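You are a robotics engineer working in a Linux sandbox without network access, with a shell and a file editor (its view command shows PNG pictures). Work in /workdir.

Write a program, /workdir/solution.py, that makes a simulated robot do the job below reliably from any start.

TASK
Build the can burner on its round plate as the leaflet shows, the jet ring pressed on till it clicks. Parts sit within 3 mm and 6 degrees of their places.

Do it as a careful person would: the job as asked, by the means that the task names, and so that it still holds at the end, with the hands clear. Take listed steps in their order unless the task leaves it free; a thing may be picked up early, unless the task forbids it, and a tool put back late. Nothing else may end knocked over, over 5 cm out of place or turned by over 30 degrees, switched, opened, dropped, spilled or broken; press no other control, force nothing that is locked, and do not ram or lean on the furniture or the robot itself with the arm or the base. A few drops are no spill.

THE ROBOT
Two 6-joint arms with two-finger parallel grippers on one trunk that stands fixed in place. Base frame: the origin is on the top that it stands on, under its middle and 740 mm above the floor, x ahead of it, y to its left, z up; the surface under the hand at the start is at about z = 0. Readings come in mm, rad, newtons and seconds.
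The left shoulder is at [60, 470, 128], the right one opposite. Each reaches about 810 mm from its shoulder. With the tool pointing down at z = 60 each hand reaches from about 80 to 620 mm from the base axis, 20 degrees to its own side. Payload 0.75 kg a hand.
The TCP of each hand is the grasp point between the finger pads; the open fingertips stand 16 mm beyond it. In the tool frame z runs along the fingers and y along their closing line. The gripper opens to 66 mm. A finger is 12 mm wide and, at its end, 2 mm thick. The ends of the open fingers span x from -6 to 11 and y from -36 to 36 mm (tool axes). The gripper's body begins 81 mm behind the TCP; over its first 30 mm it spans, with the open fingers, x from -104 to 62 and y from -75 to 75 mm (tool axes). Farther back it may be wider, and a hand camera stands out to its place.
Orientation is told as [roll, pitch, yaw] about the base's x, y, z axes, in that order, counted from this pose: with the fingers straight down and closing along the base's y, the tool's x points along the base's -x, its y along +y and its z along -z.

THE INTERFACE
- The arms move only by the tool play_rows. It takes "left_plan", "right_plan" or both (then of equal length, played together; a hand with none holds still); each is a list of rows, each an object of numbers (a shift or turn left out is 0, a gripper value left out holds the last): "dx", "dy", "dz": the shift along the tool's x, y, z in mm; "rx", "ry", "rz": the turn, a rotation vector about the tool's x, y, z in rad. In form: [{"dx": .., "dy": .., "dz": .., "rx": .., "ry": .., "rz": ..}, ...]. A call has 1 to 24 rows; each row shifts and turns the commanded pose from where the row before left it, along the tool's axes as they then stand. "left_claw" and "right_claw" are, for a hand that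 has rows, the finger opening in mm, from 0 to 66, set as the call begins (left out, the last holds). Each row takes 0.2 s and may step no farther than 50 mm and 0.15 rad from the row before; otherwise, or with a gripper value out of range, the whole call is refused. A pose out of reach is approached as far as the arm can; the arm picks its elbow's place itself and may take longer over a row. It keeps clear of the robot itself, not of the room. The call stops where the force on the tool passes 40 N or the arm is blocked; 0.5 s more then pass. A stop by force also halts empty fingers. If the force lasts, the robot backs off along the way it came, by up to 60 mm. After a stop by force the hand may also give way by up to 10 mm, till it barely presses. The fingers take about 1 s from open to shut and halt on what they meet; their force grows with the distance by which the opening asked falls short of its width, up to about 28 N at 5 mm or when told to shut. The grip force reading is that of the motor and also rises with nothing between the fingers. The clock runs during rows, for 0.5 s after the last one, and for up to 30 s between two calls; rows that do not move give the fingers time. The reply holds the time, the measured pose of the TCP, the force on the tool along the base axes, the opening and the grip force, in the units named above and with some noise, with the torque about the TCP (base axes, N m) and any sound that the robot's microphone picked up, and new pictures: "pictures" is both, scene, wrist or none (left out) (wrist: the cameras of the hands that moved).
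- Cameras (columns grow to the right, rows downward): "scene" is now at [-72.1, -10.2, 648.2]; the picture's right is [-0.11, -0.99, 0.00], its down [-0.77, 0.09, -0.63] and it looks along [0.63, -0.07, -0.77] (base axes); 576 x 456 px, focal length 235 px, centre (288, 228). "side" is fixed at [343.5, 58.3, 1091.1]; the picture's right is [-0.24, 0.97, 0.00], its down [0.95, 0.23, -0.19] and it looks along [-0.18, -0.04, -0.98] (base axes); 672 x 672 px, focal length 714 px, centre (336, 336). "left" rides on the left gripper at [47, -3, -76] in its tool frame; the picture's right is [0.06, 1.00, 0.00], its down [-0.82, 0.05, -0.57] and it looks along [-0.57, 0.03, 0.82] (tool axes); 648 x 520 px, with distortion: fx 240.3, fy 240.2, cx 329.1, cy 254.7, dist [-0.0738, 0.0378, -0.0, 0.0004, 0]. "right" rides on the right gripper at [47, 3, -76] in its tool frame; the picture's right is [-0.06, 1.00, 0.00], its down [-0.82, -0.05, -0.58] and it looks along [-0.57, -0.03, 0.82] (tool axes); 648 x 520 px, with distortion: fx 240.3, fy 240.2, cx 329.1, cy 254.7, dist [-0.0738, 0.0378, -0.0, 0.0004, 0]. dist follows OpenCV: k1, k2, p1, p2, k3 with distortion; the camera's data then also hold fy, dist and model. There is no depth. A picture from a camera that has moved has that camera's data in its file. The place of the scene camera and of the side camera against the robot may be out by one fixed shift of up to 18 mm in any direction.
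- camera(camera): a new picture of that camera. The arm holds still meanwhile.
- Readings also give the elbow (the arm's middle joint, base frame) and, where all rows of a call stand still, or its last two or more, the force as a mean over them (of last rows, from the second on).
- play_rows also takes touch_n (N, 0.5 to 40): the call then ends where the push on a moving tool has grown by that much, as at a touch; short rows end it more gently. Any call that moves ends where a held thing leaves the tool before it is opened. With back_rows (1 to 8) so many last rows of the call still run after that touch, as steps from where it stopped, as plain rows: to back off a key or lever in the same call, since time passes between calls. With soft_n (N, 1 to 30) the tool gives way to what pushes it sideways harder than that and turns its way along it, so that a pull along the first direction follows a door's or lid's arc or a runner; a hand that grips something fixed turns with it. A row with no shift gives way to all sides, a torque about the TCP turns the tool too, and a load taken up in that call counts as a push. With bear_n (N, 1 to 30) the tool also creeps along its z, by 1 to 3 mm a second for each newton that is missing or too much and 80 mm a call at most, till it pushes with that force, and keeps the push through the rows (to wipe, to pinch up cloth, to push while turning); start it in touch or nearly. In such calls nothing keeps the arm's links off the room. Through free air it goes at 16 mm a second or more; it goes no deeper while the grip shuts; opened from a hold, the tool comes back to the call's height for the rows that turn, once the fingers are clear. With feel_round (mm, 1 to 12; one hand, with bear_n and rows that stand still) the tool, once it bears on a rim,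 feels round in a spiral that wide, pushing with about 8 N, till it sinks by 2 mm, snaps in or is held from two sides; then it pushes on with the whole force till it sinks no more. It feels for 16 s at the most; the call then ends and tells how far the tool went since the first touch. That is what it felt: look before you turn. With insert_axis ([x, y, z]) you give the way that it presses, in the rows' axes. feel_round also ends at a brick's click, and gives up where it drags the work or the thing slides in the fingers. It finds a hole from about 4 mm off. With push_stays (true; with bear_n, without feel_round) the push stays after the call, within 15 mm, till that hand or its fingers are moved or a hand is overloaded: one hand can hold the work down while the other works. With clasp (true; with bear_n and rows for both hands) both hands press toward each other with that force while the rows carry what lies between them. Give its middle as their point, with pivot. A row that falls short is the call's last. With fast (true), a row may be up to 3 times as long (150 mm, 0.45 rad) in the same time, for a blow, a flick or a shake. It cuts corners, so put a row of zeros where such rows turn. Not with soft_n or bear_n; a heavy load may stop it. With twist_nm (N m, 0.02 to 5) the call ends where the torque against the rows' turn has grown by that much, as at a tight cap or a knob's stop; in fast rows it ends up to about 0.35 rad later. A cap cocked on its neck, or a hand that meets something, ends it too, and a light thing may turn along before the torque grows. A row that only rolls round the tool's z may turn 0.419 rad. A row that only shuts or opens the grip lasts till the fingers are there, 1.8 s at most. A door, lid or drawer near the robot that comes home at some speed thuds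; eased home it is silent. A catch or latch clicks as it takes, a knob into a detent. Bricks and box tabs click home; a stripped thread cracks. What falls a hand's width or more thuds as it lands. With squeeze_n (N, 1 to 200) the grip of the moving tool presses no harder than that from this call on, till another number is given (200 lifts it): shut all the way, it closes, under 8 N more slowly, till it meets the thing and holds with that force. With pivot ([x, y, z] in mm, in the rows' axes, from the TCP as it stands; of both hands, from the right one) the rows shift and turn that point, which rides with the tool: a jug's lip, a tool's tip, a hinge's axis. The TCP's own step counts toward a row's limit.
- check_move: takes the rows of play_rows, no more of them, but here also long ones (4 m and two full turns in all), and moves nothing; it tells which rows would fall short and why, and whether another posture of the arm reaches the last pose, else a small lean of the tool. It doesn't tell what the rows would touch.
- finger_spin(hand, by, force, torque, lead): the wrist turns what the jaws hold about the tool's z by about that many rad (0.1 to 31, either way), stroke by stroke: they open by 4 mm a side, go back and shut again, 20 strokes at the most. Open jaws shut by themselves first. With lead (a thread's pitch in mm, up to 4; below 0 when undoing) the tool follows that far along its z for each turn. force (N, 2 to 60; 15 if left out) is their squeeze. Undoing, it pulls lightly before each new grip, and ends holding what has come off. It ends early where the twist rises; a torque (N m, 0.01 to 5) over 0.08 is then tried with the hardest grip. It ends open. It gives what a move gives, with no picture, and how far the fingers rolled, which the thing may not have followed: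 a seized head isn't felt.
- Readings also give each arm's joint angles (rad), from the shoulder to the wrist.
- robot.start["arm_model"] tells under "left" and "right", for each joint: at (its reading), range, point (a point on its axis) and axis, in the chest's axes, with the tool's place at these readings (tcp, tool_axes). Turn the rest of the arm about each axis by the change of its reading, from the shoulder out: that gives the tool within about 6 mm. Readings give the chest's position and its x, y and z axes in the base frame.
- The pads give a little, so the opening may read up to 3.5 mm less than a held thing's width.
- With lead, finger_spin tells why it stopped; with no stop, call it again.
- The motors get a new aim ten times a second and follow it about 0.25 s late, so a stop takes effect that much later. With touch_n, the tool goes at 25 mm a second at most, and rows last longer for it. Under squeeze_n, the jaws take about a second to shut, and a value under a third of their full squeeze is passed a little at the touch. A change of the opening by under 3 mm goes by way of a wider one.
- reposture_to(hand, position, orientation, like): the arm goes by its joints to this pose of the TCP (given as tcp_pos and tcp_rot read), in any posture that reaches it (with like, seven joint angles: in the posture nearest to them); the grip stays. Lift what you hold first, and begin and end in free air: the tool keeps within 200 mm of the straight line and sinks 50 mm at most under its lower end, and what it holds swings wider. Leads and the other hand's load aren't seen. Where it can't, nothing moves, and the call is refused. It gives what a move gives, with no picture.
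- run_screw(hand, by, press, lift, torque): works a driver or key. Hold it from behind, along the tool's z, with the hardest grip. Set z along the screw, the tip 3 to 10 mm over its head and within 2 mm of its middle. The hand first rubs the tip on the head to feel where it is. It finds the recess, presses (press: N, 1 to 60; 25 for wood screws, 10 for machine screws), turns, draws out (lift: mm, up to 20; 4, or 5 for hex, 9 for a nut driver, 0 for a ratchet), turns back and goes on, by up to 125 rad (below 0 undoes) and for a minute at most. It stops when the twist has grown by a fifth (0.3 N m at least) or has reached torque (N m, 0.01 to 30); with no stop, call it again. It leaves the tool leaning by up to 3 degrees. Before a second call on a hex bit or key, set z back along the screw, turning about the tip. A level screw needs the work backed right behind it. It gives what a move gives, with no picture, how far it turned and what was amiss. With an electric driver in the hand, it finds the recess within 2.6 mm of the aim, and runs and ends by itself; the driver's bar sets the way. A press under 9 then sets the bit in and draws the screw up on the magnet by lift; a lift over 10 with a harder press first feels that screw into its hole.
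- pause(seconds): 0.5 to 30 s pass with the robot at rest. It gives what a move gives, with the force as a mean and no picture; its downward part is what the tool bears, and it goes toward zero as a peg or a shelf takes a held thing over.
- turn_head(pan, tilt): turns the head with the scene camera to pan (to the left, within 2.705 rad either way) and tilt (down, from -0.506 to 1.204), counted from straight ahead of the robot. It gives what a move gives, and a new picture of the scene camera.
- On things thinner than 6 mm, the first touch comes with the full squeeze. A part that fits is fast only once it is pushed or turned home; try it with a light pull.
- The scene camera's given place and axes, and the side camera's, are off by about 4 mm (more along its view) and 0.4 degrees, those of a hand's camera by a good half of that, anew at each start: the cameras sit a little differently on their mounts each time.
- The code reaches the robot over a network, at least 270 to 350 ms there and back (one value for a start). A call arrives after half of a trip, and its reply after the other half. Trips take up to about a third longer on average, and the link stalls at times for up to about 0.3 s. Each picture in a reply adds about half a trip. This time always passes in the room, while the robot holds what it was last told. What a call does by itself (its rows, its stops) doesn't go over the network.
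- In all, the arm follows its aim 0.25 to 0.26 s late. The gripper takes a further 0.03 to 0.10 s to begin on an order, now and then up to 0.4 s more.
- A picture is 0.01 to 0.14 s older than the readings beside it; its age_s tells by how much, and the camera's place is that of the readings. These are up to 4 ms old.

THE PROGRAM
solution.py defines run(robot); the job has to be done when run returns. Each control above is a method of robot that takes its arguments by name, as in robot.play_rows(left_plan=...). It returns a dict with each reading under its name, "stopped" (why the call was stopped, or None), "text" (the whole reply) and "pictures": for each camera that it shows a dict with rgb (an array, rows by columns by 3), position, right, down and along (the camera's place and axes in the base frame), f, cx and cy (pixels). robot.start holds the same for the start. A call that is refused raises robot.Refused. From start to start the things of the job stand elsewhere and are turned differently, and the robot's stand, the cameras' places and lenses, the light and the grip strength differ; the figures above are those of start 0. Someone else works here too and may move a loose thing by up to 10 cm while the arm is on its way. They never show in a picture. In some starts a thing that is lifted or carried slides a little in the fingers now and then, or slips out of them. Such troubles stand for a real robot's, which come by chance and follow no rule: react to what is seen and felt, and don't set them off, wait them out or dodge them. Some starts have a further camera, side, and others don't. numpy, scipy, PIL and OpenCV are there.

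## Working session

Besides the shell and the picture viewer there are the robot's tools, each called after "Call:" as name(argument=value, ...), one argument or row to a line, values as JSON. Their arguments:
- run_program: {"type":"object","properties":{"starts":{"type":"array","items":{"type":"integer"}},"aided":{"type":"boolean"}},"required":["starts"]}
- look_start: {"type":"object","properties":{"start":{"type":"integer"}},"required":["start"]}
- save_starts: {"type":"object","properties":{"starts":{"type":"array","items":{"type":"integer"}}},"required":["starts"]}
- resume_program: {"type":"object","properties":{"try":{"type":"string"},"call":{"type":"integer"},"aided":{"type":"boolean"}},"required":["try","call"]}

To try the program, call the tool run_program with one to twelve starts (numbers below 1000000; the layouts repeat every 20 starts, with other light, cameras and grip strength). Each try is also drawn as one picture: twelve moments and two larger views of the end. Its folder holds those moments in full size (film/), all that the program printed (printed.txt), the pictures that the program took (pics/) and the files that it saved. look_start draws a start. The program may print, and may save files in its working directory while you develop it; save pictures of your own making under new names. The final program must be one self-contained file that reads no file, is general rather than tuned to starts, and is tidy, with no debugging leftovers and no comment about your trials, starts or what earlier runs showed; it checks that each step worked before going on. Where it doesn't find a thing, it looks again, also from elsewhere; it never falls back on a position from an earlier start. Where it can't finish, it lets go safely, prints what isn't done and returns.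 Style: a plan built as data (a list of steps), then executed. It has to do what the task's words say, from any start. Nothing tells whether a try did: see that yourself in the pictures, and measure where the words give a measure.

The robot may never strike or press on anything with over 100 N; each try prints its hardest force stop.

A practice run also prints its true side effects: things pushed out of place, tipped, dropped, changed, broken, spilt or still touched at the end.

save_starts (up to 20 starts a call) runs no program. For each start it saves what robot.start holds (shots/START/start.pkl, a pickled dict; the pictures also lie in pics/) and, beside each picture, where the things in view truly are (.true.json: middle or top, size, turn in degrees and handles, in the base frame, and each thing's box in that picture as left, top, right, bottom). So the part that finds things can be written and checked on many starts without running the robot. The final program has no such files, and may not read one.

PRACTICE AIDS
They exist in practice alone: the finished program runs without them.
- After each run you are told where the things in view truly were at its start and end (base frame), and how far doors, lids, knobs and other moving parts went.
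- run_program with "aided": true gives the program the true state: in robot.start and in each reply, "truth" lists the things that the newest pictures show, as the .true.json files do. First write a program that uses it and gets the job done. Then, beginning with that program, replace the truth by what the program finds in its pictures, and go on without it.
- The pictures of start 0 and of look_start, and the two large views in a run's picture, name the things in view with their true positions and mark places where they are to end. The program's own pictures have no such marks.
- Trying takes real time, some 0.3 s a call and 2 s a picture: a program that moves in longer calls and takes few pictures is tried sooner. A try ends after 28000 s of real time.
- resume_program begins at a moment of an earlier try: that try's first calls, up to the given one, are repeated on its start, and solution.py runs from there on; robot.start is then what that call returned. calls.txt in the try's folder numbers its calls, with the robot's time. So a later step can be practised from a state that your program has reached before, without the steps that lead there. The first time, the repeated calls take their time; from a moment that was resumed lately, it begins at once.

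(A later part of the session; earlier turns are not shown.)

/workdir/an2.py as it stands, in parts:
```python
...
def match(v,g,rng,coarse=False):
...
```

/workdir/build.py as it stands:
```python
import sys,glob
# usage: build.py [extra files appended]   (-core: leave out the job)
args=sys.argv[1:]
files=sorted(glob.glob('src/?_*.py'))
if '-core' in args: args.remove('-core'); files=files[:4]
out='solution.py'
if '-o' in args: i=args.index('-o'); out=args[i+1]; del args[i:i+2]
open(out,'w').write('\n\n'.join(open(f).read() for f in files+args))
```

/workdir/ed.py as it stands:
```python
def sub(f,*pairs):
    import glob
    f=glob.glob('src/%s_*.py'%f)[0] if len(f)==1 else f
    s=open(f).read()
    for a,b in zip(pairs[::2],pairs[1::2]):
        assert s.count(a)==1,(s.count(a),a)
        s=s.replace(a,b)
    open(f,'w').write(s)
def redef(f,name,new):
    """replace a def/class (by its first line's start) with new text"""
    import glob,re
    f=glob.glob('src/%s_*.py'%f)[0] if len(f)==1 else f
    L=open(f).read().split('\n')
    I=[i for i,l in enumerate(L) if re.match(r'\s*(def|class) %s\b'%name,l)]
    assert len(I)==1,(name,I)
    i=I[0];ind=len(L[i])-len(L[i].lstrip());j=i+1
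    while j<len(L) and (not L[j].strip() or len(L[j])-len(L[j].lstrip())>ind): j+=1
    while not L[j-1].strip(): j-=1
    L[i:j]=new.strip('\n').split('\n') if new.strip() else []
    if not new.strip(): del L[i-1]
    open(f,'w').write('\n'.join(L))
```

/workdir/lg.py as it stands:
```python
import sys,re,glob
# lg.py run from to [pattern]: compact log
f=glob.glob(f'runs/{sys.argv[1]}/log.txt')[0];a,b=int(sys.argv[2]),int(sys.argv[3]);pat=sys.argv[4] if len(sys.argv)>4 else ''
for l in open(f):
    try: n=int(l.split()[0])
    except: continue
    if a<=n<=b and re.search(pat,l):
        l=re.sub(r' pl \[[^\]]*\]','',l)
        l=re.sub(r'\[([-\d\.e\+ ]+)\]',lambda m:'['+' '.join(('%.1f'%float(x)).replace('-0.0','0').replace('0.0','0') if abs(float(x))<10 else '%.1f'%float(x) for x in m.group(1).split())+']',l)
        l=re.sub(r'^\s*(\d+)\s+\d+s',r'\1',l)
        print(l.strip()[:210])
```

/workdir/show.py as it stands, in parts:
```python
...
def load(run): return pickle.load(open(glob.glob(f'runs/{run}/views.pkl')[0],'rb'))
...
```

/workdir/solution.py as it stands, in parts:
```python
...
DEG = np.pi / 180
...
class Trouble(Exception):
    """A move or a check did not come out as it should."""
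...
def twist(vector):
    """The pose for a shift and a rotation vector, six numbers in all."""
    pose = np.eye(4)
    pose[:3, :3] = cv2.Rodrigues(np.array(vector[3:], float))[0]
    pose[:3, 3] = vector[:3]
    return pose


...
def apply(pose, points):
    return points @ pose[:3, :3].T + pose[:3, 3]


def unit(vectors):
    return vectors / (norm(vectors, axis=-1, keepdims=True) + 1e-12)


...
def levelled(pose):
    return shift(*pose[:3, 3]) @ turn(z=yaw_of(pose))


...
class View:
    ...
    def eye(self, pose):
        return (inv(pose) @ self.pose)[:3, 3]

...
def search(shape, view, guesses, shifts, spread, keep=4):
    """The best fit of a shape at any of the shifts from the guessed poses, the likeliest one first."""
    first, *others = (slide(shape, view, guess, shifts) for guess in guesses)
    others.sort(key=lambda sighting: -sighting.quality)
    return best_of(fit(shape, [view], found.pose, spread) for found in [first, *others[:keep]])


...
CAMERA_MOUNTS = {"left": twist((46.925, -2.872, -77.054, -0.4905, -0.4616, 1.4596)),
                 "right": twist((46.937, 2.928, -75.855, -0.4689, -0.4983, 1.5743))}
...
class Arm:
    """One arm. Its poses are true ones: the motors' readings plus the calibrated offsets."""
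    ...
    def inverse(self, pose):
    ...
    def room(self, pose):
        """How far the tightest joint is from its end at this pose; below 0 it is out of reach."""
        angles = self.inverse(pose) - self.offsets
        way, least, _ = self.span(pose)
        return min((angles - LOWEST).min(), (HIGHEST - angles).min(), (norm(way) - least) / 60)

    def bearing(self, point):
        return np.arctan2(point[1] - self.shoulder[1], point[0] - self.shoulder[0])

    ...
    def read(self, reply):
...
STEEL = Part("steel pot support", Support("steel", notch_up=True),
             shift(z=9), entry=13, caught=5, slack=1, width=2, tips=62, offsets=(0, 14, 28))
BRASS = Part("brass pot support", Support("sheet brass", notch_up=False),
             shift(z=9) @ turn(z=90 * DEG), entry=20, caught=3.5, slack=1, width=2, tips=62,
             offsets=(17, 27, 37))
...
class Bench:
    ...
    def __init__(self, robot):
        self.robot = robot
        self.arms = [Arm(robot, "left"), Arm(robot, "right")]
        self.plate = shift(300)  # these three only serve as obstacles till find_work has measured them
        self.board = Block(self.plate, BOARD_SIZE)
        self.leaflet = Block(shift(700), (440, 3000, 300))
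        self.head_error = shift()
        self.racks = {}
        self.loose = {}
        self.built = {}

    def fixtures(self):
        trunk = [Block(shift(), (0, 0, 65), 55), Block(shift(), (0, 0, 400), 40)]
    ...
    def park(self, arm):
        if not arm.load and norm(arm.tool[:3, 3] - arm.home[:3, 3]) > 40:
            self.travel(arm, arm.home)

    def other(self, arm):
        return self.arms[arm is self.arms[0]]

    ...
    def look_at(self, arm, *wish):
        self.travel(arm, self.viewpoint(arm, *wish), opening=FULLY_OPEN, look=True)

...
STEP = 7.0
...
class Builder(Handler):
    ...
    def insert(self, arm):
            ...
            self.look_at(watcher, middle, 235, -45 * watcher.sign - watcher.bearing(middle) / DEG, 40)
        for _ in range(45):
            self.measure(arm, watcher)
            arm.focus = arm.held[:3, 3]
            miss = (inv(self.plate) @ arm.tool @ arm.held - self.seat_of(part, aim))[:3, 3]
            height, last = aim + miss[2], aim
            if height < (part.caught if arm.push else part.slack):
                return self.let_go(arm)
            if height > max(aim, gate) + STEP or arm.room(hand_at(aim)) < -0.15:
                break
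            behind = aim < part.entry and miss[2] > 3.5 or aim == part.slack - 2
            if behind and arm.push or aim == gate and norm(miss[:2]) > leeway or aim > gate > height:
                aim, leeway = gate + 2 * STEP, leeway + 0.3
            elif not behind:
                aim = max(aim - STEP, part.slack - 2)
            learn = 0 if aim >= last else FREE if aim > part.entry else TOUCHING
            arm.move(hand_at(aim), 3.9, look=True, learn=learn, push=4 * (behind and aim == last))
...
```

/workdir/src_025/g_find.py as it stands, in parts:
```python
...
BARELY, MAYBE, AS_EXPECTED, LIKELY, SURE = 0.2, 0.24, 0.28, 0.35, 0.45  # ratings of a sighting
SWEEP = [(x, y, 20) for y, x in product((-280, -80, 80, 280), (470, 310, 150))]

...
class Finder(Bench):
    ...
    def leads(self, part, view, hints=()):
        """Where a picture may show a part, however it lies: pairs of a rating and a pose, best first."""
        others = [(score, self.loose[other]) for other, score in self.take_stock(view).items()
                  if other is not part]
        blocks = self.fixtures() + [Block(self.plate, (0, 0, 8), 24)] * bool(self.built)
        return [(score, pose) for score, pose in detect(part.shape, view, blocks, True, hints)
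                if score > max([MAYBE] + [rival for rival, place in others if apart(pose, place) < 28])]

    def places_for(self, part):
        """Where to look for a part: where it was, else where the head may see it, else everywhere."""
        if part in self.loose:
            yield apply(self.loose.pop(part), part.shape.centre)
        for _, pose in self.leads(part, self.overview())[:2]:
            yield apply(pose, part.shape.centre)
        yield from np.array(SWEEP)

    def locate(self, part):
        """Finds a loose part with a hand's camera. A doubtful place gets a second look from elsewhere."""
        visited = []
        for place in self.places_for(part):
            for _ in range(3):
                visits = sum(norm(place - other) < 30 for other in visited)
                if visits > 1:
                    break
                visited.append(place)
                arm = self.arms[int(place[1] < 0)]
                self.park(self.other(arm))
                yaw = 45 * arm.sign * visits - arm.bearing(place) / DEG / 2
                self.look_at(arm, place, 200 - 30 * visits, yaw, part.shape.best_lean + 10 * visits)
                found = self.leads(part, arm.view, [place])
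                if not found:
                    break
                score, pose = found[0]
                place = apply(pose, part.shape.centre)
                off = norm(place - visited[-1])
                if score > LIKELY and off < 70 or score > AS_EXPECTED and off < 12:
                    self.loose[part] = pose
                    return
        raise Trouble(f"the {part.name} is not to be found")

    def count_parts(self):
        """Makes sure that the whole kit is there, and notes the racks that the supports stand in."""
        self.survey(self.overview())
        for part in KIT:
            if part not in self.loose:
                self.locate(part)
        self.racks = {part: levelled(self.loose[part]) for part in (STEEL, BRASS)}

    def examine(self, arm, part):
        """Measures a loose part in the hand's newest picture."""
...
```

View /workdir/v/a.png

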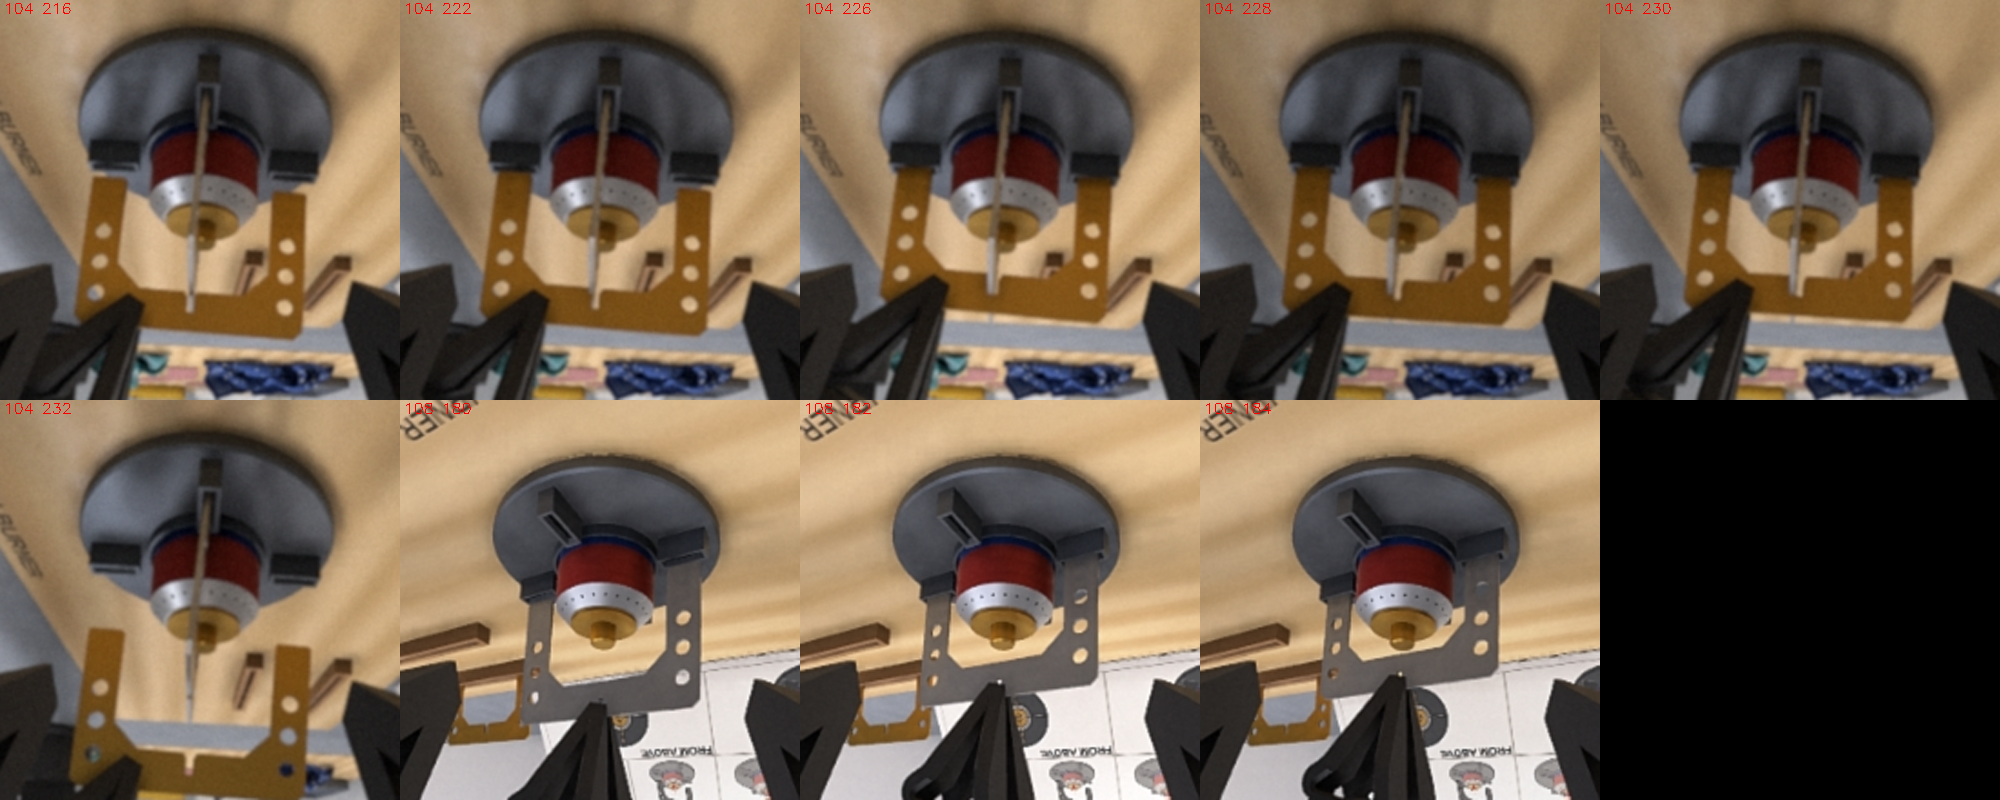

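```bash
cd /workdir && python3 - <<'E'
import json,glob,numpy as np
from solution import *
class R: start=dict(right_tcp_pos=[300,-150,200],right_tcp_rot=[0,0,0],left_tcp_pos=[300,150,200],left_tcp_rot=[0,0,0])
for f in sorted(glob.glob(f'runs/025_start108/pics/*_*t.json')):
    n=int(f.split('/')[-1][:3]);sd=f.split('_')[-1][:-5];a=Arm(R,sd)
    if 150<n<245:
        p=json.load(open(f));ax=np.array([p[k] for k in('right','down','along')]).T
        T=twist([*p['position'],*Rotation.from_matrix(ax).as_rotvec()])@inv(CAMERA_MOUNTS[sd])
        if 190<n<226: print(n,sd,T[:3,3].round(),a.inverse(T).round(2).tolist(),round(a.room(T),2))
E
```

```text
191 right [222.  49. 133.] [1.35, 0.4, 1.4, -0.28, 0.95, 0.7] 0.75
192 right [ 333. -139.  150.] [0.97, 0.04, 1.85, -0.25, 0.9, 0.7] 0.7
194 left [279. -91. 166.] [-1.12, 0.56, 1.07, -0.3, 1.04, 0.46] 0.55
196 left [384. -88. 145.] [-0.93, 0.82, 0.66, -0.39, 1.22, 0.61] 0.14
197 left [385. -89. 122.] [-0.94, 0.82, 0.74, -0.4, 1.15, 0.63] 0.22
198 left [384. -90. 117.] [-0.94, 0.82, 0.76, -0.4, 1.13, 0.64] 0.24
199 left [383. -90. 112.] [-0.94, 0.82, 0.79, -0.41, 1.11, 0.65] 0.27
200 left [382. -90. 102.] [-0.94, 0.82, 0.82, -0.41, 1.08, 0.67] 0.3
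201 left [383. -90.  96.] [-0.94, 0.82, 0.85, -0.42, 1.05, 0.67] 0.33
202 left [382. -90.  96.] [-0.94, 0.82, 0.85, -0.42, 1.05, 0.67] 0.33
203 left [382. -88. 128.] [-0.94, 0.79, 0.78, -0.4, 1.13, 0.64] 0.26
205 left [222.  79. 143.] [-1.39, 0.15, 1.74, 0.5, 1.16, -1.65] 0.96
207 right [224. -50. 155.] [1.15, -0.07, 2.13, 0.4, 0.26, -0.46] 0.06
208 right [224. -50. 155.] [1.15, -0.07, 2.13, 0.4, 0.26, -0.46] 0.06
209 left [224.  79. 138.] [-1.39, 0.16, 1.74, 0.51, 1.15, -1.66] 0.95
210 right [224. -50. 154.] [1.15, -0.07, 2.13, 0.4, 0.26, -0.46] 0.06
213 left [381. -90. 129.] [-0.95, 0.79, 0.78, -0.37, 1.12, 0.63] 0.26
214 left [381. -89. 117.] [-0.95, 0.79, 0.81, -0.38, 1.09, 0.64] 0.29
215 left [381. -90. 114.] [-0.95, 0.8, 0.82, -0.38, 1.08, 0.64] 0.3
217 left [379. -91. 104.] [-0.95, 0.8, 0.85, -0.38, 1.04, 0.66] 0.33
218 left [380. -91.  99.] [-0.95, 0.8, 0.87, -0.39, 1.03, 0.67] 0.35
219 left [380. -91.  98.] [-0.95, 0.8, 0.88, -0.39, 1.02, 0.67] 0.36
222 left [221. 116. 148.] [-1.23, -0.13, 2.07, 0.24, 0.75, -0.68] 0.55
224 right [ 331. -141.  153.] [0.98, 0.03, 1.85, -0.25, 0.92, 0.7] 0.72
225 right [ 283. -148.  161.] [0.77, -0.1, 2.02, 0.51, 0.88, -1.02] 0.68
```

```bash
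cd /workdir && python3 - <<'E'
from ed import *
sub('i','''height > max(aim, gate) + STEP or''','''height > max(aim, gate) + 12 or''')
sub('g','''SWEEP = [''','''ASPECTS = [(200, 0, 0), (170, 45, 10), (180, -45, 18), (170, 0, 25)]  # distance, more yaw, more lean
SWEEP = [''')
redef('g','locate','''    def locate(self, part):
        """Finds a loose part with a hand's camera. Each further look at a place is from another side.

        A faint sighting needs a second look, and so does one along the part's axis, which hides its tilt.
        """
        visited = self.visited.setdefault(part, [])
        earlier = len(visited)
        for place in self.places_for(part):
            for _ in range(3):
                visits = [norm(place - other) < 30 for other in visited]
                if sum(visits[earlier:]) > 1:
                    break
                visited.append(place)
                arm = self.arms[int(place[1] < 0)]
                self.park(self.other(arm))
                distance, yaw, lean = ASPECTS[sum(visits) % len(ASPECTS)]
                self.look_at(arm, place, distance, yaw * arm.sign - arm.bearing(place) / DEG / 2,
                             part.shape.best_lean + lean)
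                found = self.leads(part, arm.view, [place])
                if not found:
                    break
                score, pose = found[0]
                place = apply(pose, part.shape.centre)
                off = norm(place - visited[-1])
                plain = score > LIKELY and off < 70 or score > AS_EXPECTED and off < 12
                if plain and (any(visits) or abs(unit(arm.view.eye(pose))[2]) < 0.975):
                    self.loose[part] = pose
                    return
        raise Trouble(f"the {part.name} is not to be found")
''')
sub('g','''        self.racks = {part: levelled(self.loose[part]) for part in (STEEL, BRASS)}
''','''        self.racks = {part: levelled(self.loose[part]) for part in (STEEL, BRASS)}
        self.visited.clear()
''')
sub('f','''        self.built = {}
''','''        self.built = {}
        self.visited = {}
''')
E
python3 build.py dev.py; sed -n 98,140p src/g_find.py; cat > ev10.py <<'E'
# end-on angle of accepted sightings against the later examine
import glob,re,pickle,numpy as np
from solution import *
for run in sorted(glob.glob('runs/02[346]_*')):
    V={m['n']:m for m in pickle.load(open(run+'/views.pkl','rb'))}
    L=open(run+'/log.txt').read().split('\n')
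    for i,l in enumerate(L):
        m=re.match(r'\s*(\d+)\s+\d+s detect (cup|wick|wall|ring|plug) ([\d.]+) \[(.*?)\] t(\d+)',l)
        if m and ' grip ' in L[i+1]:
            f=[f for f in V[int(m[1])]['fits'] if f['shape']==m[2]][0]
            ang=np.degrees(np.arccos(abs(unit((inv(f['pose'])@f['cam'])[:3,3])[2])))
            ex=[x for x in L[i:] if 'examine '+m[2] in x][:4]
            t2=norm(np.array(re.search(r'axis \[(.*?)\]',ex[-1])[1].split(),float)) if ex else -1
            t=int(m[5]);t=min(t,180-t) if m[2] in('wick','wall') else t
            if ang<16 or abs(t-t2)>6: print(run[5:],m[1],m[2],m[3],'t',t,'later %.0f'%t2,'view %.0f'%ang)
E
python3 ev10.py
```

```text
        others = [(score, self.loose[other]) for other, score in self.take_stock(view).items()
                  if other is not part]
        blocks = self.fixtures() + [Block(self.plate, (0, 0, 8), 24)] * bool(self.built)
        return [(score, pose) for score, pose in detect(part.shape, view, blocks, True, hints)
                if score > max([MAYBE] + [rival for rival, place in others if apart(pose, place) < 28])]

    def places_for(self, part):
        """Where to look for a part: where it was, else where the head may see it, else everywhere."""
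        if part in self.loose:
            yield apply(self.loose.pop(part), part.shape.centre)
        for _, pose in self.leads(part, self.overview())[:2]:
            yield apply(pose, part.shape.centre)
        yield from np.array(SWEEP)

    def locate(self, part):
        """Finds a loose part with a hand's camera. Each further look at a place is from another side.

        A faint sighting needs a second look, and so does one along the part's axis, which hides its tilt.
        """
        visited = self.visited.setdefault(part, [])
        earlier = len(visited)
        for place in self.places_for(part):
            for _ in range(3):
                visits = [norm(place - other) < 30 for other in visited]
                if sum(visits[earlier:]) > 1:
                    break
                visited.append(place)
                arm = self.arms[int(place[1] < 0)]
                self.park(self.other(arm))
                distance, yaw, lean = ASPECTS[sum(visits) % len(ASPECTS)]
                self.look_at(arm, place, distance, yaw * arm.sign - arm.bearing(place) / DEG / 2,
                             part.shape.best_lean + lean)
                found = self.leads(part, arm.view, [place])
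                if not found:
                    break
                score, pose = found[0]
                place = apply(pose, part.shape.centre)
                off = norm(place - visited[-1])
                plain = score > LIKELY and off < 70 or score > AS_EXPECTED and off < 12
                if plain and (any(visits) or abs(unit(arm.view.eye(pose))[2]) < 0.975):
                    self.loose[part] = pose
                    return
        raise Trouble(f"the {part.name} is not to be found")
023_start29 34 wick 0.51 t 0 later 2 view 11
023_start49 34 wick 0.52 t 1 later 0 view 11
023_start50 34 wick 0.56 t 1 later 0 view 11
023_start50 52 wall 0.40 t 2 later 1 view 6
023_start51 18 cup 0.66 t 6 later 1 view 10
023_start55 36 wick 0.59 t 0 later 0 view 4
023_start56 41 wick 0.62 t 0 later 2 view 4
023_start56 99 wall 0.38 t 23 later 23 view 8
023_start57 19 cup 0.68 t 177 later 0 view 24
023_start57 20 cup 0.66 t 176 later 0 view 23
023_start57 21 cup 0.69 t 176 later 0 view 25
023_start57 76 ring 0.55 t 11 later 0 view 19
023_start57 86 ring 0.64 t 0 later 0 view 9
024_start62 24 cup 0.50 t 19 later 13 view 9
024_start62 59 wall 0.39 t 90 later 57 view 76
024_start63 104 plug 0.61 t 21 later 20 view 15
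024_start64 72 ring 0.62 t 13 later 14 view 15
024_start64 94 plug 0.54 t 24 later 24 view 15
024_start65 19 cup 0.51 t 14 later 13 view 13
024_start65 53 wall 0.47 t 1 later 1 view 12
024_start67 33 cup 0.53 t 10 later 0 view 12
024_start67 34 cup 0.51 t 9 later 0 view 12
024_start76 37 wick 0.63 t 1 later 2 view 4
024_start76 56 wall 0.35 t 21 later 23 view 15
024_start87 36 cup 0.60 t 19 later 2 view 7
026_start104 75 ring 0.54 t 13 later 13 view 15
026_start105 24 cup 0.48 t 31 later 11 view 8
026_start105 25 cup 0.46 t 177 later 11 view 27
026_start105 26 cup 0.51 t 166 later 11 view 13
026_start105 27 cup 0.48 t 29 later 11 view 8
026_start105 28 cup 0.45 t 29 later 11 view 8
026_start105 29 cup 0.37 t 19 later 11 view 34
026_start105 63 wall 0.39 t 1 later 1 view 12
026_start115 36 wick 0.64 t 0 later 0 view 4
026_start116 50 wick 0.66 t 0 later 0 view 5
026_start116 67 wall 0.48 t 23 later 23 view 15
```

```bash
cd /workdir && python3 - <<'E'
from ed import *
sub('g','''abs(unit(arm.view.eye(pose))[2]) < 0.975''','''0 < unit(arm.view.eye(pose))[2] < 0.975''',
'''        A faint sighting needs a second look, and so does one along the part's axis, which hides its tilt.''',
'''        A sighting needs a second look if it is faint, upside down, or end-on so that a tilt does not show.''')
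E
python3 build.py dev.py; awk 'length>110' src/*.py
```

```text
(no output)
```

Call:
run_program(
  starts=[105,57,125,127,129,130,135,136,122,131,128,137],
)

```text
start 105: the program ran to its end; ended at 609 s after 191 calls; force stops 0; side effects: none; picture: runs/027_start105/film.png
truly, at the start (base frame, mm): blue fuel cup middle [174.0, 132.0, 14.0], turned -42.0 degrees; black felt wick middle [294.0, 317.0, 22.0], turned -86.0 degrees; copper inner wall middle [217.0, 253.0, 26.0], turned 42.0 degrees; brass filler plug middle [179.0, -23.0, 11.0], turned 22.0 degrees; steel pot support middle [355.0, -220.0, 48.0], turned -90.0 degrees; brass pot support middle [430.0, -220.0, 48.0], turned -90.0 degrees; red jet ring middle [239.0, -154.0, 24.0], turned 57.0 degrees; steel priming plate middle [309.0, -20.0, 20.0], turned -90.0 degrees; can burner board middle [344.0, -20.0, 12.0], turned -90.0 degrees; can burner leaflet middle [607.0, -8.0, 133.0], turned -90.0 degrees
truly, at the end (base frame, mm): blue fuel cup middle [309.0, -21.0, 26.0], turned 5.0 degrees; black felt wick middle [308.0, -21.0, 33.0], turned -85.0 degrees; copper inner wall middle [309.0, -20.0, 37.0], turned 84.0 degrees; brass filler plug middle [309.0, -20.0, 60.0], turned 4.0 degrees; steel pot support middle [309.0, -20.0, 56.0], turned -90.0 degrees; brass pot support middle [309.0, -20.0, 56.0], turned 180.0 degrees; red jet ring middle [309.0, -21.0, 42.0], turned 37.0 degrees; steel priming plate middle [309.0, -20.0, 20.0], turned -90.0 degrees; teal pack towel middle [165.0, -762.0, 21.0], its own corners [[261.0, -681.0, 1.0], [236.0, -755.0, 1.0], [125.0, -864.0, 18.0], [182.0, -691.0, 7.0]], 22% lying open; can burner board middle [344.0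, -20.0, 12.0], turned -90.0 degrees; blue bandana middle [470.0, -768.0, 25.0], its own corners [[526.0, -728.0, 38.0], [613.0, -743.0, 8.0], [357.0, -746.0, 91.0], [341.0, -805.0, 0.0]], 21% lying open
The can burner is built.

start 57: the program ran to its end; ended at 573 s after 189 calls; force stops 0; side effects: none; picture: runs/027_start57/film.png
truly, at the start (base frame, mm): blue fuel cup middle [162.0, -156.0, 9.0], turned -81.0 degrees; black felt wick middle [413.0, 154.0, 22.0], turned -155.0 degrees; copper inner wall middle [206.0, 230.0, 26.0], turned -106.0 degrees; brass filler plug middle [287.0, -142.0, 19.0], turned -171.0 degrees; steel pot support middle [355.0, -220.0, 48.0], turned -90.0 degrees; brass pot support middle [430.0, -220.0, 48.0], turned -90.0 degrees; red jet ring middle [173.0, 18.0, 20.0], turned 37.0 degrees; steel priming plate middle [309.0, -20.0, 20.0], turned -90.0 degrees; can burner board middle [344.0, -20.0, 12.0], turned -90.0 degrees; can burner leaflet middle [610.0, -15.0, 133.0], turned -89.0 degrees
truly, at the end (base frame, mm): blue fuel cup middle [309.0, -20.0, 26.0], turned -94.0 degrees; black felt wick middle [309.0, -20.0, 33.0], turned -153.0 degrees; copper inner wall middle [309.0, -20.0, 37.0], turned -76.0 degrees; brass filler plug middle [310.0, -20.0, 60.0], turned -127.0 degrees; steel pot support middle [309.0, -20.0, 56.0], turned -90.0 degrees; brass pot support middle [309.0, -20.0, 56.0], turned -180.0 degrees; red jet ring middle [309.0, -20.0, 42.0], turned -99.0 degrees; steel priming plate middle [309.0, -20.0, 20.0], turned -90.0 degrees; can burner board middle [344.0, -20.0, 12.0], turned -90.0 degrees; teal pack towel middle [165.0, -762.0, 21.0], its own corners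 [[261.0, -681.0, 1.0], [236.0, -755.0, 1.0], [125.0, -864.0, 18.0], [182.0, -691.0, 7.0]], 22% lying open; blue bandana middle [470.0, -768.0, 25.0], its own corners [[526.0, -728.0, 38.0], [613.0, -743.0, 8.0], [357.0, -746.0, 91.0], [341.0, -805.0, 0.0]], 21% lying open
The can burner is built.

start 125: the program ran to its end; ended at 564 s after 185 calls; force stops 0; side effects: none; picture: runs/027_start125/film.png
truly, at the start (base frame, mm): blue fuel cup middle [174.0, 132.0, 14.0], turned -42.0 degrees; black felt wick middle [294.0, 317.0, 22.0], turned -86.0 degrees; copper inner wall middle [217.0, 253.0, 26.0], turned 42.0 degrees; brass filler plug middle [179.0, -23.0, 11.0], turned 22.0 degrees; steel pot support middle [355.0, -220.0, 48.0], turned -90.0 degrees; brass pot support middle [430.0, -220.0, 48.0], turned -90.0 degrees; red jet ring middle [239.0, -154.0, 24.0], turned 57.0 degrees; steel priming plate middle [309.0, -20.0, 20.0], turned -90.0 degrees; can burner board middle [344.0, -20.0, 12.0], turned -90.0 degrees; can burner leaflet middle [607.0, -8.0, 133.0], turned -90.0 degrees
truly, at the end (base frame, mm): blue fuel cup middle [309.0, -20.0, 26.0], turned 22.0 degrees; black felt wick middle [309.0, -19.0, 33.0], turned -87.0 degrees; copper inner wall middle [310.0, -20.0, 37.0], turned 83.0 degrees; brass filler plug middle [309.0, -19.0, 60.0], turned 6.0 degrees; steel pot support middle [309.0, -20.0, 56.0], turned -90.0 degrees; brass pot support middle [308.0, -20.0, 56.0], turned 180.0 degrees; red jet ring middle [309.0, -20.0, 42.0], turned 58.0 degrees; steel priming plate middle [309.0, -20.0, 20.0], turned -90.0 degrees; can burner board middle [344.0, -20.0, 12.0], turned -90.0 degrees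; teal pack towel middle [165.0, -762.0, 21.0], its own corners [[261.0, -681.0, 1.0], [236.0, -755.0, 1.0], [125.0, -864.0, 18.0], [182.0, -691.0, 7.0]], 22% lying open; blue bandana middle [470.0, -768.0, 25.0], its own corners [[526.0, -728.0, 38.0], [613.0, -743.0, 8.0], [357.0, -746.0, 91.0], [341.0, -805.0, 0.0]], 21% lying open
The can burner is built.

start 127: the program ran to its end; ended at 666 s after 212 calls; force stops 0; side effects: none; picture: runs/027_start127/film.png
truly, at the start (base frame, mm): blue fuel cup middle [265.0, 358.0, 18.0], turned -178.0 degrees; black felt wick middle [332.0, 318.0, 22.0], turned -171.0 degrees; copper inner wall middle [127.0, 54.0, 21.0], turned -27.0 degrees; brass filler plug middle [243.0, -182.0, 19.0], turned -56.0 degrees; steel pot support middle [305.0, -120.0, 48.0], turned -90.0 degrees; brass pot support middle [380.0, -120.0, 48.0], turned -90.0 degrees; red jet ring middle [327.0, -220.0, 24.0], turned -167.0 degrees; can burner board middle [294.0, 80.0, 12.0], turned -90.0 degrees; steel priming plate middle [259.0, 80.0, 20.0], turned -90.0 degrees; can burner leaflet middle [554.0, 80.0, 133.0], turned -90.0 degrees
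truly, at the end (base frame, mm): blue fuel cup middle [259.0, 79.0, 26.0], turned 166.0 degrees; black felt wick middle [259.0, 79.0, 33.0], turned 163.0 degrees; copper inner wall middle [259.0, 80.0, 37.0], turned 35.0 degrees; brass filler plug middle [259.0, 79.0, 60.0], turned -22.0 degrees; steel pot support middle [259.0, 80.0, 56.0], turned -90.0 degrees; brass pot support middle [259.0, 80.0, 56.0], turned 180.0 degrees; red jet ring middle [259.0, 79.0, 42.0], turned 150.0 degrees; blue bandana middle [420.0, -668.0, 25.0], its own corners [[476.0, -628.0, 38.0], [564.0, -643.0, 8.0], [307.0, -646.0, 91.0], [291.0, -705.0, 0.0]], 21% lying open; steel priming plate middle [259.0, 80.0, 20.0], turned -90.0 degrees; teal pack towel middle [115.0, -662.0, 21.0], its own corners [[212.0, -581.0, 1.0], [186.0, -655.0, 1.0], [75.0, -764.0, 18.0], [132.0, -591.0, 7.0]], 22% lying open; can burner board middle [294.0, 80.0, 12.0], turned -90.0 degrees; can burner leaflet middle [554.0, 80.0, 133.0], turned -90.0 degrees
Trouble: the black felt wick is not where it was.
The can burner is built.

start 129: the program ran to its end; ended at 640 s after 213 calls; force stops 0; side effects: none; picture: runs/027_start129/film.png
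truly, at the start (base frame, mm): blue fuel cup middle [344.0, 210.0, 18.0], turned -56.0 degrees; black felt wick middle [219.0, 289.0, 22.0], turned 153.0 degrees; copper inner wall middle [419.0, 212.0, 26.0], turned 58.0 degrees; brass filler plug middle [306.0, -261.0, 19.0], turned 168.0 degrees; steel pot support middle [355.0, -220.0, 48.0], turned -90.0 degrees; brass pot support middle [430.0, -220.0, 48.0], turned -90.0 degrees; red jet ring middle [137.0, 55.0, 15.0], turned -69.0 degrees; steel priming plate middle [309.0, -20.0, 20.0], turned -90.0 degrees; can burner board middle [344.0, -20.0, 12.0], turned -90.0 degrees; can burner leaflet middle [611.0, -8.0, 133.0], turned -92.0 degrees
truly, at the end (base frame, mm): blue fuel cup middle [309.0, -21.0, 26.0], turned -73.0 degrees; black felt wick middle [309.0, -20.0, 33.0], turned -152.0 degrees; copper inner wall middle [310.0, -21.0, 37.0], turned 45.0 degrees; brass filler plug middle [309.0, -21.0, 60.0], turned -149.0 degrees; steel pot support middle [309.0, -19.0, 56.0], turned -90.0 degrees; brass pot support middle [310.0, -20.0, 56.0], turned 180.0 degrees; red jet ring middle [309.0, -21.0, 42.0], turned -23.0 degrees; steel priming plate middle [309.0, -20.0, 20.0], turned -90.0 degrees; teal pack towel middle [165.0, -762.0, 21.0], its own corners [[261.0, -681.0, 1.0], [236.0, -755.0, 1.0], [125.0, -864.0, 18.0], [182.0, -691.0, 7.0]], 22% lying open; can burner board middle [344.0, -20.0, 12.0], turned -90.0 degrees; blue bandana middle [470.0, -768.0, 25.0], its own corners [[526.0, -728.0, 38.0], [613.0, -743.0, 8.0], [357.0, -746.0, 91.0], [341.0, -805.0, 0.0]], 21% lying open
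The can burner is built.

start 130: the program ran to its end; ended at 623 s after 193 calls; force stops 0; side effects: none; picture: runs/027_start130/film.png
truly, at the start (base frame, mm): blue fuel cup middle [229.0, 166.0, 18.0], turned -68.0 degrees; black felt wick middle [259.0, 299.0, 22.0], turned 134.0 degrees; copper inner wall middle [117.0, 255.0, 26.0], turned -3.0 degrees; brass filler plug middle [352.0, -23.0, 19.0], turned 68.0 degrees; steel pot support middle [255.0, -170.0, 48.0], turned -90.0 degrees; brass pot support middle [330.0, -170.0, 48.0], turned -90.0 degrees; red jet ring middle [124.0, -84.0, 24.0], turned -30.0 degrees; can burner leaflet middle [522.0, 23.0, 133.0], turned -90.0 degrees; can burner board middle [244.0, 30.0, 12.0], turned -90.0 degrees; steel priming plate middle [209.0, 30.0, 20.0], turned -90.0 degrees
truly, at the end (base frame, mm): blue fuel cup middle [209.0, 30.0, 26.0], turned -52.0 degrees; black felt wick middle [210.0, 30.0, 33.0], turned 164.0 degrees; copper inner wall middle [210.0, 31.0, 37.0], turned 132.0 degrees; brass filler plug middle [209.0, 30.0, 60.0], turned 69.0 degrees; steel pot support middle [209.0, 30.0, 56.0], turned -90.0 degrees; brass pot support middle [209.0, 30.0, 56.0], turned 180.0 degrees; red jet ring middle [209.0, 30.0, 42.0], turned -61.0 degrees; blue bandana middle [370.0, -718.0, 25.0], its own corners [[426.0, -678.0, 38.0], [514.0, -693.0, 8.0], [257.0, -696.0, 91.0], [241.0, -755.0, 0.0]], 21% lying open; steel priming plate middle [209.0, 30.0, 20.0], turned -90.0 degrees; can burner board middle [244.0, 30.0, 12.0], turned -90.0 degrees; teal pack towel middle [65.0, -712.0, 21.0], its own corners [[162.0, -631.0, 1.0], [136.0, -705.0, 1.0], [25.0,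 -814.0, 18.0], [82.0, -641.0, 7.0]], 22% lying open; can burner leaflet middle [522.0, 23.0, 133.0], turned -90.0 degrees
The can burner is built.

start 135: the program ran to its end; ended at 631 s after 203 calls; force stops 0; side effects: none; picture: runs/027_start135/film.png
truly, at the start (base frame, mm): blue fuel cup middle [341.0, -11.0, 18.0], turned 140.0 degrees; black felt wick middle [162.0, 273.0, 22.0], turned -144.0 degrees; copper inner wall middle [284.0, 235.0, 26.0], turned -52.0 degrees; brass filler plug middle [125.0, -260.0, 19.0], turned -56.0 degrees; steel pot support middle [255.0, -220.0, 48.0], turned -90.0 degrees; brass pot support middle [330.0, -220.0, 48.0], turned -90.0 degrees; red jet ring middle [74.0, -107.0, 20.0], turned 22.0 degrees; can burner board middle [244.0, -20.0, 12.0], turned -90.0 degrees; can burner leaflet middle [517.0, -39.0, 133.0], turned -91.0 degrees; steel priming plate middle [209.0, -20.0, 20.0], turned -90.0 degrees
truly, at the end (base frame, mm): blue fuel cup middle [209.0, -20.0, 26.0], turned 137.0 degrees; black felt wick middle [209.0, -21.0, 33.0], turned -21.0 degrees; copper inner wall middle [209.0, -21.0, 37.0], turned -46.0 degrees; brass filler plug middle [209.0, -20.0, 60.0], turned -42.0 degrees; steel pot support middle [209.0, -19.0, 56.0], turned -90.0 degrees; brass pot support middle [208.0, -20.0, 56.0], turned 180.0 degrees; red jet ring middle [209.0, -20.0, 42.0], turned -73.0 degrees; blue bandana middle [370.0, -768.0, 25.0], its own corners [[426.0, -728.0, 38.0], [513.0, -743.0, 8.0], [257.0, -746.0, 91.0], [241.0, -805.0, 0.0]], 21% lying open; can burner board middle [244.0, -20.0, 12.0], turned -90.0 degrees; can burner leaflet middle [517.0, -39.0, 133.0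], turned -91.0 degrees; steel priming plate middle [209.0, -20.0, 20.0], turned -90.0 degrees
The can burner is built.

start 136: the program ran to its end; ended at 687 s after 205 calls; force stops 0; side effects: none; picture: runs/027_start136/film.png
truly, at the start (base frame, mm): blue fuel cup middle [421.0, 47.0, 18.0], turned -69.0 degrees; black felt wick middle [241.0, 354.0, 22.0], turned 16.0 degrees; copper inner wall middle [181.0, 50.0, 22.0], turned 28.0 degrees; brass filler plug middle [298.0, -208.0, 19.0], turned -158.0 degrees; steel pot support middle [355.0, -120.0, 48.0], turned -90.0 degrees; brass pot support middle [430.0, -120.0, 48.0], turned -90.0 degrees; red jet ring middle [203.0, -202.0, 24.0], turned 74.0 degrees; steel priming plate middle [309.0, 80.0, 20.0], turned -90.0 degrees; can burner board middle [344.0, 80.0, 12.0], turned -90.0 degrees; can burner leaflet middle [617.0, -1.0, 133.0], turned -91.0 degrees
truly, at the end (base frame, mm): blue fuel cup middle [308.0, 80.0, 26.0], turned -25.0 degrees; black felt wick middle [308.0, 81.0, 33.0], turned 76.0 degrees; copper inner wall middle [308.0, 80.0, 37.0], turned 145.0 degrees; brass filler plug middle [309.0, 80.0, 60.0], turned -145.0 degrees; steel pot support middle [309.0, 79.0, 56.0], turned -90.0 degrees; brass pot support middle [308.0, 80.0, 56.0], turned -180.0 degrees; red jet ring middle [308.0, 80.0, 42.0], turned 61.0 degrees; teal pack towel middle [165.0, -662.0, 21.0], its own corners [[261.0, -581.0, 1.0], [236.0, -655.0, 1.0], [125.0, -764.0, 18.0], [182.0, -591.0, 7.0]], 22% lying open; blue bandana middle [470.0, -668.0, 25.0], its own corners [[526.0, -628.0, 38.0], [613.0, -643.0, 8.0], [357.0, -646.0, 91.0], [341.0, -705.0, 0.0]], 21%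 lying open; steel priming plate middle [309.0, 80.0, 20.0], turned -90.0 degrees; can burner board middle [344.0, 80.0, 12.0], turned -90.0 degrees
Trouble: the blue fuel cup is not where it was.
The can burner is built.

start 122: the program ran to its end; ended at 683 s after 228 calls; force stops 0; side effects: none; picture: runs/027_start122/film.png
truly, at the start (base frame, mm): blue fuel cup middle [176.0, -133.0, 14.0], turned -72.0 degrees; black felt wick middle [368.0, 143.0, 22.0], turned -36.0 degrees; copper inner wall middle [150.0, 16.0, 18.0], turned -91.0 degrees; brass filler plug middle [262.0, -319.0, 19.0], turned 153.0 degrees; steel pot support middle [355.0, -220.0, 48.0], turned -90.0 degrees; brass pot support middle [430.0, -220.0, 48.0], turned -90.0 degrees; red jet ring middle [437.0, 12.0, 24.0], turned 66.0 degrees; steel priming plate middle [309.0, -20.0, 20.0], turned -90.0 degrees; can burner board middle [344.0, -20.0, 12.0], turned -90.0 degrees; can burner leaflet middle [619.0, 24.0, 133.0], turned -91.0 degrees
truly, at the end (base frame, mm): blue fuel cup middle [309.0, -19.0, 26.0], turned 5.0 degrees; black felt wick middle [309.0, -20.0, 33.0], turned -19.0 degrees; copper inner wall middle [310.0, -19.0, 37.0], turned 154.0 degrees; brass filler plug middle [310.0, -18.0, 60.0], turned -178.0 degrees; steel pot support middle [309.0, -20.0, 56.0], turned -90.0 degrees; brass pot support middle [309.0, -20.0, 56.0], turned 180.0 degrees; red jet ring middle [309.0, -19.0, 42.0], turned 66.0 degrees; steel priming plate middle [309.0, -20.0, 20.0], turned -90.0 degrees; can burner board middle [344.0, -20.0, 12.0], turned -90.0 degrees; teal pack towel middle [165.0, -762.0, 21.0], its own corners [[262.0, -681.0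, 1.0], [236.0, -755.0, 1.0], [125.0, -864.0, 18.0], [182.0, -691.0, 7.0]], 22% lying open; blue bandana middle [470.0, -768.0, 25.0], its own corners [[526.0, -728.0, 38.0], [614.0, -743.0, 8.0], [357.0, -746.0, 91.0], [341.0, -805.0, 0.0]], 21% lying open
The can burner is built.

start 131: the program ran to its end; ended at 641 s after 209 calls; force stops 0; side effects: none; picture: runs/027_start131/film.png
truly, at the start (base frame, mm): blue fuel cup middle [117.0, 18.0, 9.0], turned 30.0 degrees; black felt wick middle [457.0, 215.0, 22.0], turned -64.0 degrees; copper inner wall middle [467.0, -36.0, 26.0], turned 176.0 degrees; brass filler plug middle [231.0, -133.0, 19.0], turned -103.0 degrees; steel pot support middle [355.0, -120.0, 48.0], turned -90.0 degrees; brass pot support middle [430.0, -120.0, 48.0], turned -90.0 degrees; red jet ring middle [439.0, 132.0, 24.0], turned -60.0 degrees; steel priming plate middle [309.0, 80.0, 20.0], turned -90.0 degrees; can burner board middle [344.0, 80.0, 12.0], turned -90.0 degrees; can burner leaflet middle [620.0, 54.0, 133.0], turned -91.0 degrees
truly, at the end (base frame, mm): blue fuel cup middle [309.0, 81.0, 26.0], turned 47.0 degrees; black felt wick middle [309.0, 80.0, 33.0], turned -50.0 degrees; copper inner wall middle [309.0, 81.0, 37.0], turned -169.0 degrees; brass filler plug middle [309.0, 82.0, 60.0], turned -105.0 degrees; steel pot support middle [309.0, 81.0, 56.0], turned -90.0 degrees; brass pot support middle [309.0, 80.0, 56.0], turned 180.0 degrees; red jet ring middle [309.0, 81.0, 42.0], turned -47.0 degrees; teal pack towel middle [165.0, -662.0, 21.0], its own corners [[262.0, -581.0, 1.0], [236.0, -655.0, 1.0], [125.0, -764.0, 18.0], [182.0, -591.0, 7.0]], 22%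 lying open; blue bandana middle [470.0, -668.0, 25.0], its own corners [[526.0, -628.0, 38.0], [614.0, -643.0, 8.0], [357.0, -646.0, 91.0], [341.0, -705.0, 0.0]], 21% lying open; steel priming plate middle [309.0, 80.0, 20.0], turned -90.0 degrees; can burner board middle [344.0, 80.0, 12.0], turned -90.0 degrees
The can burner is built.

start 128: the program ran to its end; ended at 598 s after 200 calls; force stops 0; side effects: none; picture: runs/027_start128/film.png
truly, at the start (base frame, mm): blue fuel cup middle [311.0, 296.0, 18.0], turned -39.0 degrees; black felt wick middle [391.0, 276.0, 22.0], turned -171.0 degrees; copper inner wall middle [379.0, 175.0, 26.0], turned 159.0 degrees; brass filler plug middle [257.0, -180.0, 19.0], turned -21.0 degrees; steel pot support middle [305.0, -120.0, 48.0], turned -90.0 degrees; brass pot support middle [380.0, -120.0, 48.0], turned -90.0 degrees; red jet ring middle [125.0, 116.0, 20.0], turned -137.0 degrees; steel priming plate middle [259.0, 80.0, 20.0], turned -90.0 degrees; can burner board middle [294.0, 80.0, 12.0], turned -90.0 degrees; can burner leaflet middle [554.0, 80.0, 133.0], turned -90.0 degrees
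truly, at the end (base frame, mm): blue fuel cup middle [259.0, 81.0, 26.0], turned -54.0 degrees; black felt wick middle [259.0, 80.0, 33.0], turned 172.0 degrees; copper inner wall middle [259.0, 80.0, 37.0], turned 143.0 degrees; brass filler plug middle [260.0, 81.0, 60.0], turned 24.0 degrees; steel pot support middle [259.0, 80.0, 56.0], turned -90.0 degrees; brass pot support middle [258.0, 80.0, 56.0], turned -180.0 degrees; red jet ring middle [259.0, 81.0, 42.0], turned -47.0 degrees; blue bandana middle [420.0, -668.0, 25.0], its own corners [[476.0, -628.0, 38.0], [564.0, -643.0, 8.0], [307.0, -646.0, 91.0], [291.0, -705.0, 0.0]], 21% lying open; teal pack towel middle [115.0, -662.0, 21.0], its own corners [[212.0, -581.0, 1.0], [186.0, -655.0, 1.0], [75.0, -764.0, 18.0], [132.0, -591.0, 7.0]], 22% lying open; steel priming plate middle [259.0, 80.0, 20.0], turned -90.0 degrees; can burner board middle [294.0, 80.0, 12.0], turned -90.0 degrees; can burner leaflet middle [554.0, 80.0, 133.0], turned -90.0 degrees
The can burner is built.

start 137: the program ran to its end; ended at 591 s after 191 calls; force stops 0; side effects: none; picture: runs/027_start137/film.png
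truly, at the start (base frame, mm): blue fuel cup middle [162.0, -156.0, 9.0], turned -81.0 degrees; black felt wick middle [413.0, 154.0, 22.0], turned -155.0 degrees; copper inner wall middle [206.0, 230.0, 26.0], turned -106.0 degrees; brass filler plug middle [287.0, -142.0, 19.0], turned -171.0 degrees; steel pot support middle [355.0, -220.0, 48.0], turned -90.0 degrees; brass pot support middle [430.0, -220.0, 48.0], turned -90.0 degrees; red jet ring middle [173.0, 18.0, 20.0], turned 37.0 degrees; steel priming plate middle [309.0, -20.0, 20.0], turned -90.0 degrees; can burner board middle [344.0, -20.0, 12.0], turned -90.0 degrees; can burner leaflet middle [610.0, -15.0, 133.0], turned -89.0 degrees
truly, at the end (base frame, mm): blue fuel cup middle [310.0, -20.0, 26.0], turned -109.0 degrees; black felt wick middle [310.0, -20.0, 33.0], turned -155.0 degrees; copper inner wall middle [310.0, -20.0, 37.0], turned -108.0 degrees; brass filler plug middle [310.0, -20.0, 60.0], turned -127.0 degrees; steel pot support middle [309.0, -19.0, 56.0], turned -90.0 degrees; brass pot support middle [309.0, -20.0, 56.0], turned -180.0 degrees; red jet ring middle [310.0, -20.0, 42.0], turned -99.0 degrees; steel priming plate middle [309.0, -20.0, 20.0], turned -90.0 degrees; can burner board middle [344.0, -20.0, 12.0], turned -90.0 degrees; teal pack towel middle [165.0, -762.0, 21.0], its own corners [[261.0, -681.0, 1.0], [236.0, -755.0, 1.0], [125.0, -864.0, 18.0], [182.0, -691.0, 7.0]], 22% lying open; blue bandana middle [470.0, -768.0, 25.0], its own corners [[526.0, -728.0, 38.0], [613.0, -743.0, 8.0], [357.0, -746.0, 91.0], [341.0, -805.0, 0.0]], 21% lying open
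Trouble: the blue fuel cup is not where it was.
The can burner is built.
```

```bash
cd /workdir && for r in 105 57 125 127 129 135 122 131 136 137; do echo -n "$r: "; python3 lg.py 027_start$r 17 135 'detect (cup|wick|wall|ring)|TROUB|grip.*None' | sed -E 's/ detect//; s/(t[0-9]+) .*/\1/; s/\.0//g; s/TROUBLE.*/TR/' | tr '\n' ';' | cut -c1-640; echo; done
```

```text
105: 24 cup 0.38 [176 134 6] t15;41 wick 0.59 [295 319 8] t0;58 wall 0.39 [218 254 5] t1;59 wall 0.50 [219 255 43] t178;80 ring 0.61 [241 -152 10] t1;

57: 19 cup 0.67 [161 -156 0] t1;36 wick 0.61 [412 152 9] t0;54 wall 0.48 [208 229 37] t180;55 wall 0.46 [206 229 44] t179;75 ring 0.54 [174 17 5] t11;

125: 19 cup 0.53 [177 132 5] t13;36 wick 0.61 [294 320 8] t0;53 wall 0.47 [217 255 6] t1;54 wall 0.56 [219 255 41] t178;76 ring 0.56 [240 -151 9] t0;

127: 18 wall 0.29 [242 -184 15] t31;20 wall 0.36 [130 48 0] t19;21 cup 0.50 [260 359 0] t9;22 cup 0.48 [259 359 9] t0;40 wick 0.56 [326 318 9] t1;41 TR;44 wick 0.57 [380 369 11] t1;45 wick 0.58 [380 367 11] t1;65 wall 0.34 [130 48 0] t18;65 grip wall None;84 wall 0.61 [182 -33 7] t1;105 ring 0.69 [325 -222 6] t0;

129: 18 cup 0.50 [489 59 18] t36;19 cup 0.16 [540 106 33] t88;21 cup 0.56 [348 210 19] t35;22 cup 0.48 [352 211 7] t1;42 wick 0.53 [224 289 9] t1;43 wick 0.55 [225 290 9] t1;68 wall 0.43 [426 212 42] t178;69 wall 0.48 [425 213 43] t178;88 ring 0.53 [143 55 1] t0;

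135: 18 cup 0.63 [344 -4 7] t1;36 wick 0.68 [161 276 9] t0;37 wick 0.69 [162 277 9] t1;56 wall 0.55 [285 238 41] t179;57 wall 0.57 [277 315 42] t179;58 wall 0.58 [277 311 37] t180;60 wall 0.63 [287 318 -5] t5;61 wall 0.53 [276 313 44] t179;83 ring 0.61 [80 -104 5] t12;

122: 18 wall 0.43 [166 16 13] t91;20 wall 0.39 [161 18 22] t90;24 cup 0.70 [172 -131 6] t13;43 wick 0.65 [364 144 7] t0;61 wall 0.39 [161 18 22] t90;61 grip wall None;80 wall 0.53 [227 86 38] t178;81 wall 0.56 [226 89 43] t178;100 ring 0.62 [432 13 8] t0;

131: 18 cup 0.71 [118 17 1] t7;19 cup 0.71 [120 18 1] t13;19 grip cup None;38 cup 0.56 [240 -29 6] t1;55 wick 0.61 [461 213 7] t0;74 wall 0.44 [469 -37 43] t179;75 wall 0.47 [471 -40 41] t179;97 ring 0.60 [442 130 8] t0;

136: 18 wall 0.29 [298 -213 19] t35;19 wall 0.14 [453 -56 23] t91;20 wall 0.16 [460 -306 27] t91;21 wall 0.19 [445 -306 20] t89;22 wall 0.29 [420 -159 9] t29;23 wall 0.22 [439 -162 21] t51;24 wall 0.22 [435 -200 31] t92;25 wall 0.35 [190 41 16] t94;28 wall 0.47 [190 47 4] t22;29 cup 0.65 [425 41 5] t1;30 TR;32 cup 0.57 [397 -24 7] t1;34 cup 0.63 [397 -22 6] t1;52 wick 0.68 [247 351 9] t0;53 wick 0.64 [247 352 9] t0;72 wall 0.50 [191 47 3] t22;93 ring 0.61 [201 -203 9] t0;

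137: 19 cup 0.53 [161 -156 0] t1;20 TR;22 cup 0.57 [129 -73 0] t1;23 cup 0.55 [128 -73 0] t1;40 wick 0.68 [413 152 9] t0;58 wall 0.43 [205 229 7] t1;77 ring 0.61 [175 17 5] t11;
```

```bash
cd /workdir && cp -r src src_027 && python3 build.py && python3 -c "import solution" && cp solution.py final_027.py && grep -n -i "truth\|open(\|pickle\|print(" solution.py; wc -l solution.py
```

```text
1544:            print(f"Not done: {'; '.join(step.text for step in steps)}.")
1554:            print(f"Trouble: {trouble}.")
1557:    print("The can burner is built.")
1557 solution.py
```

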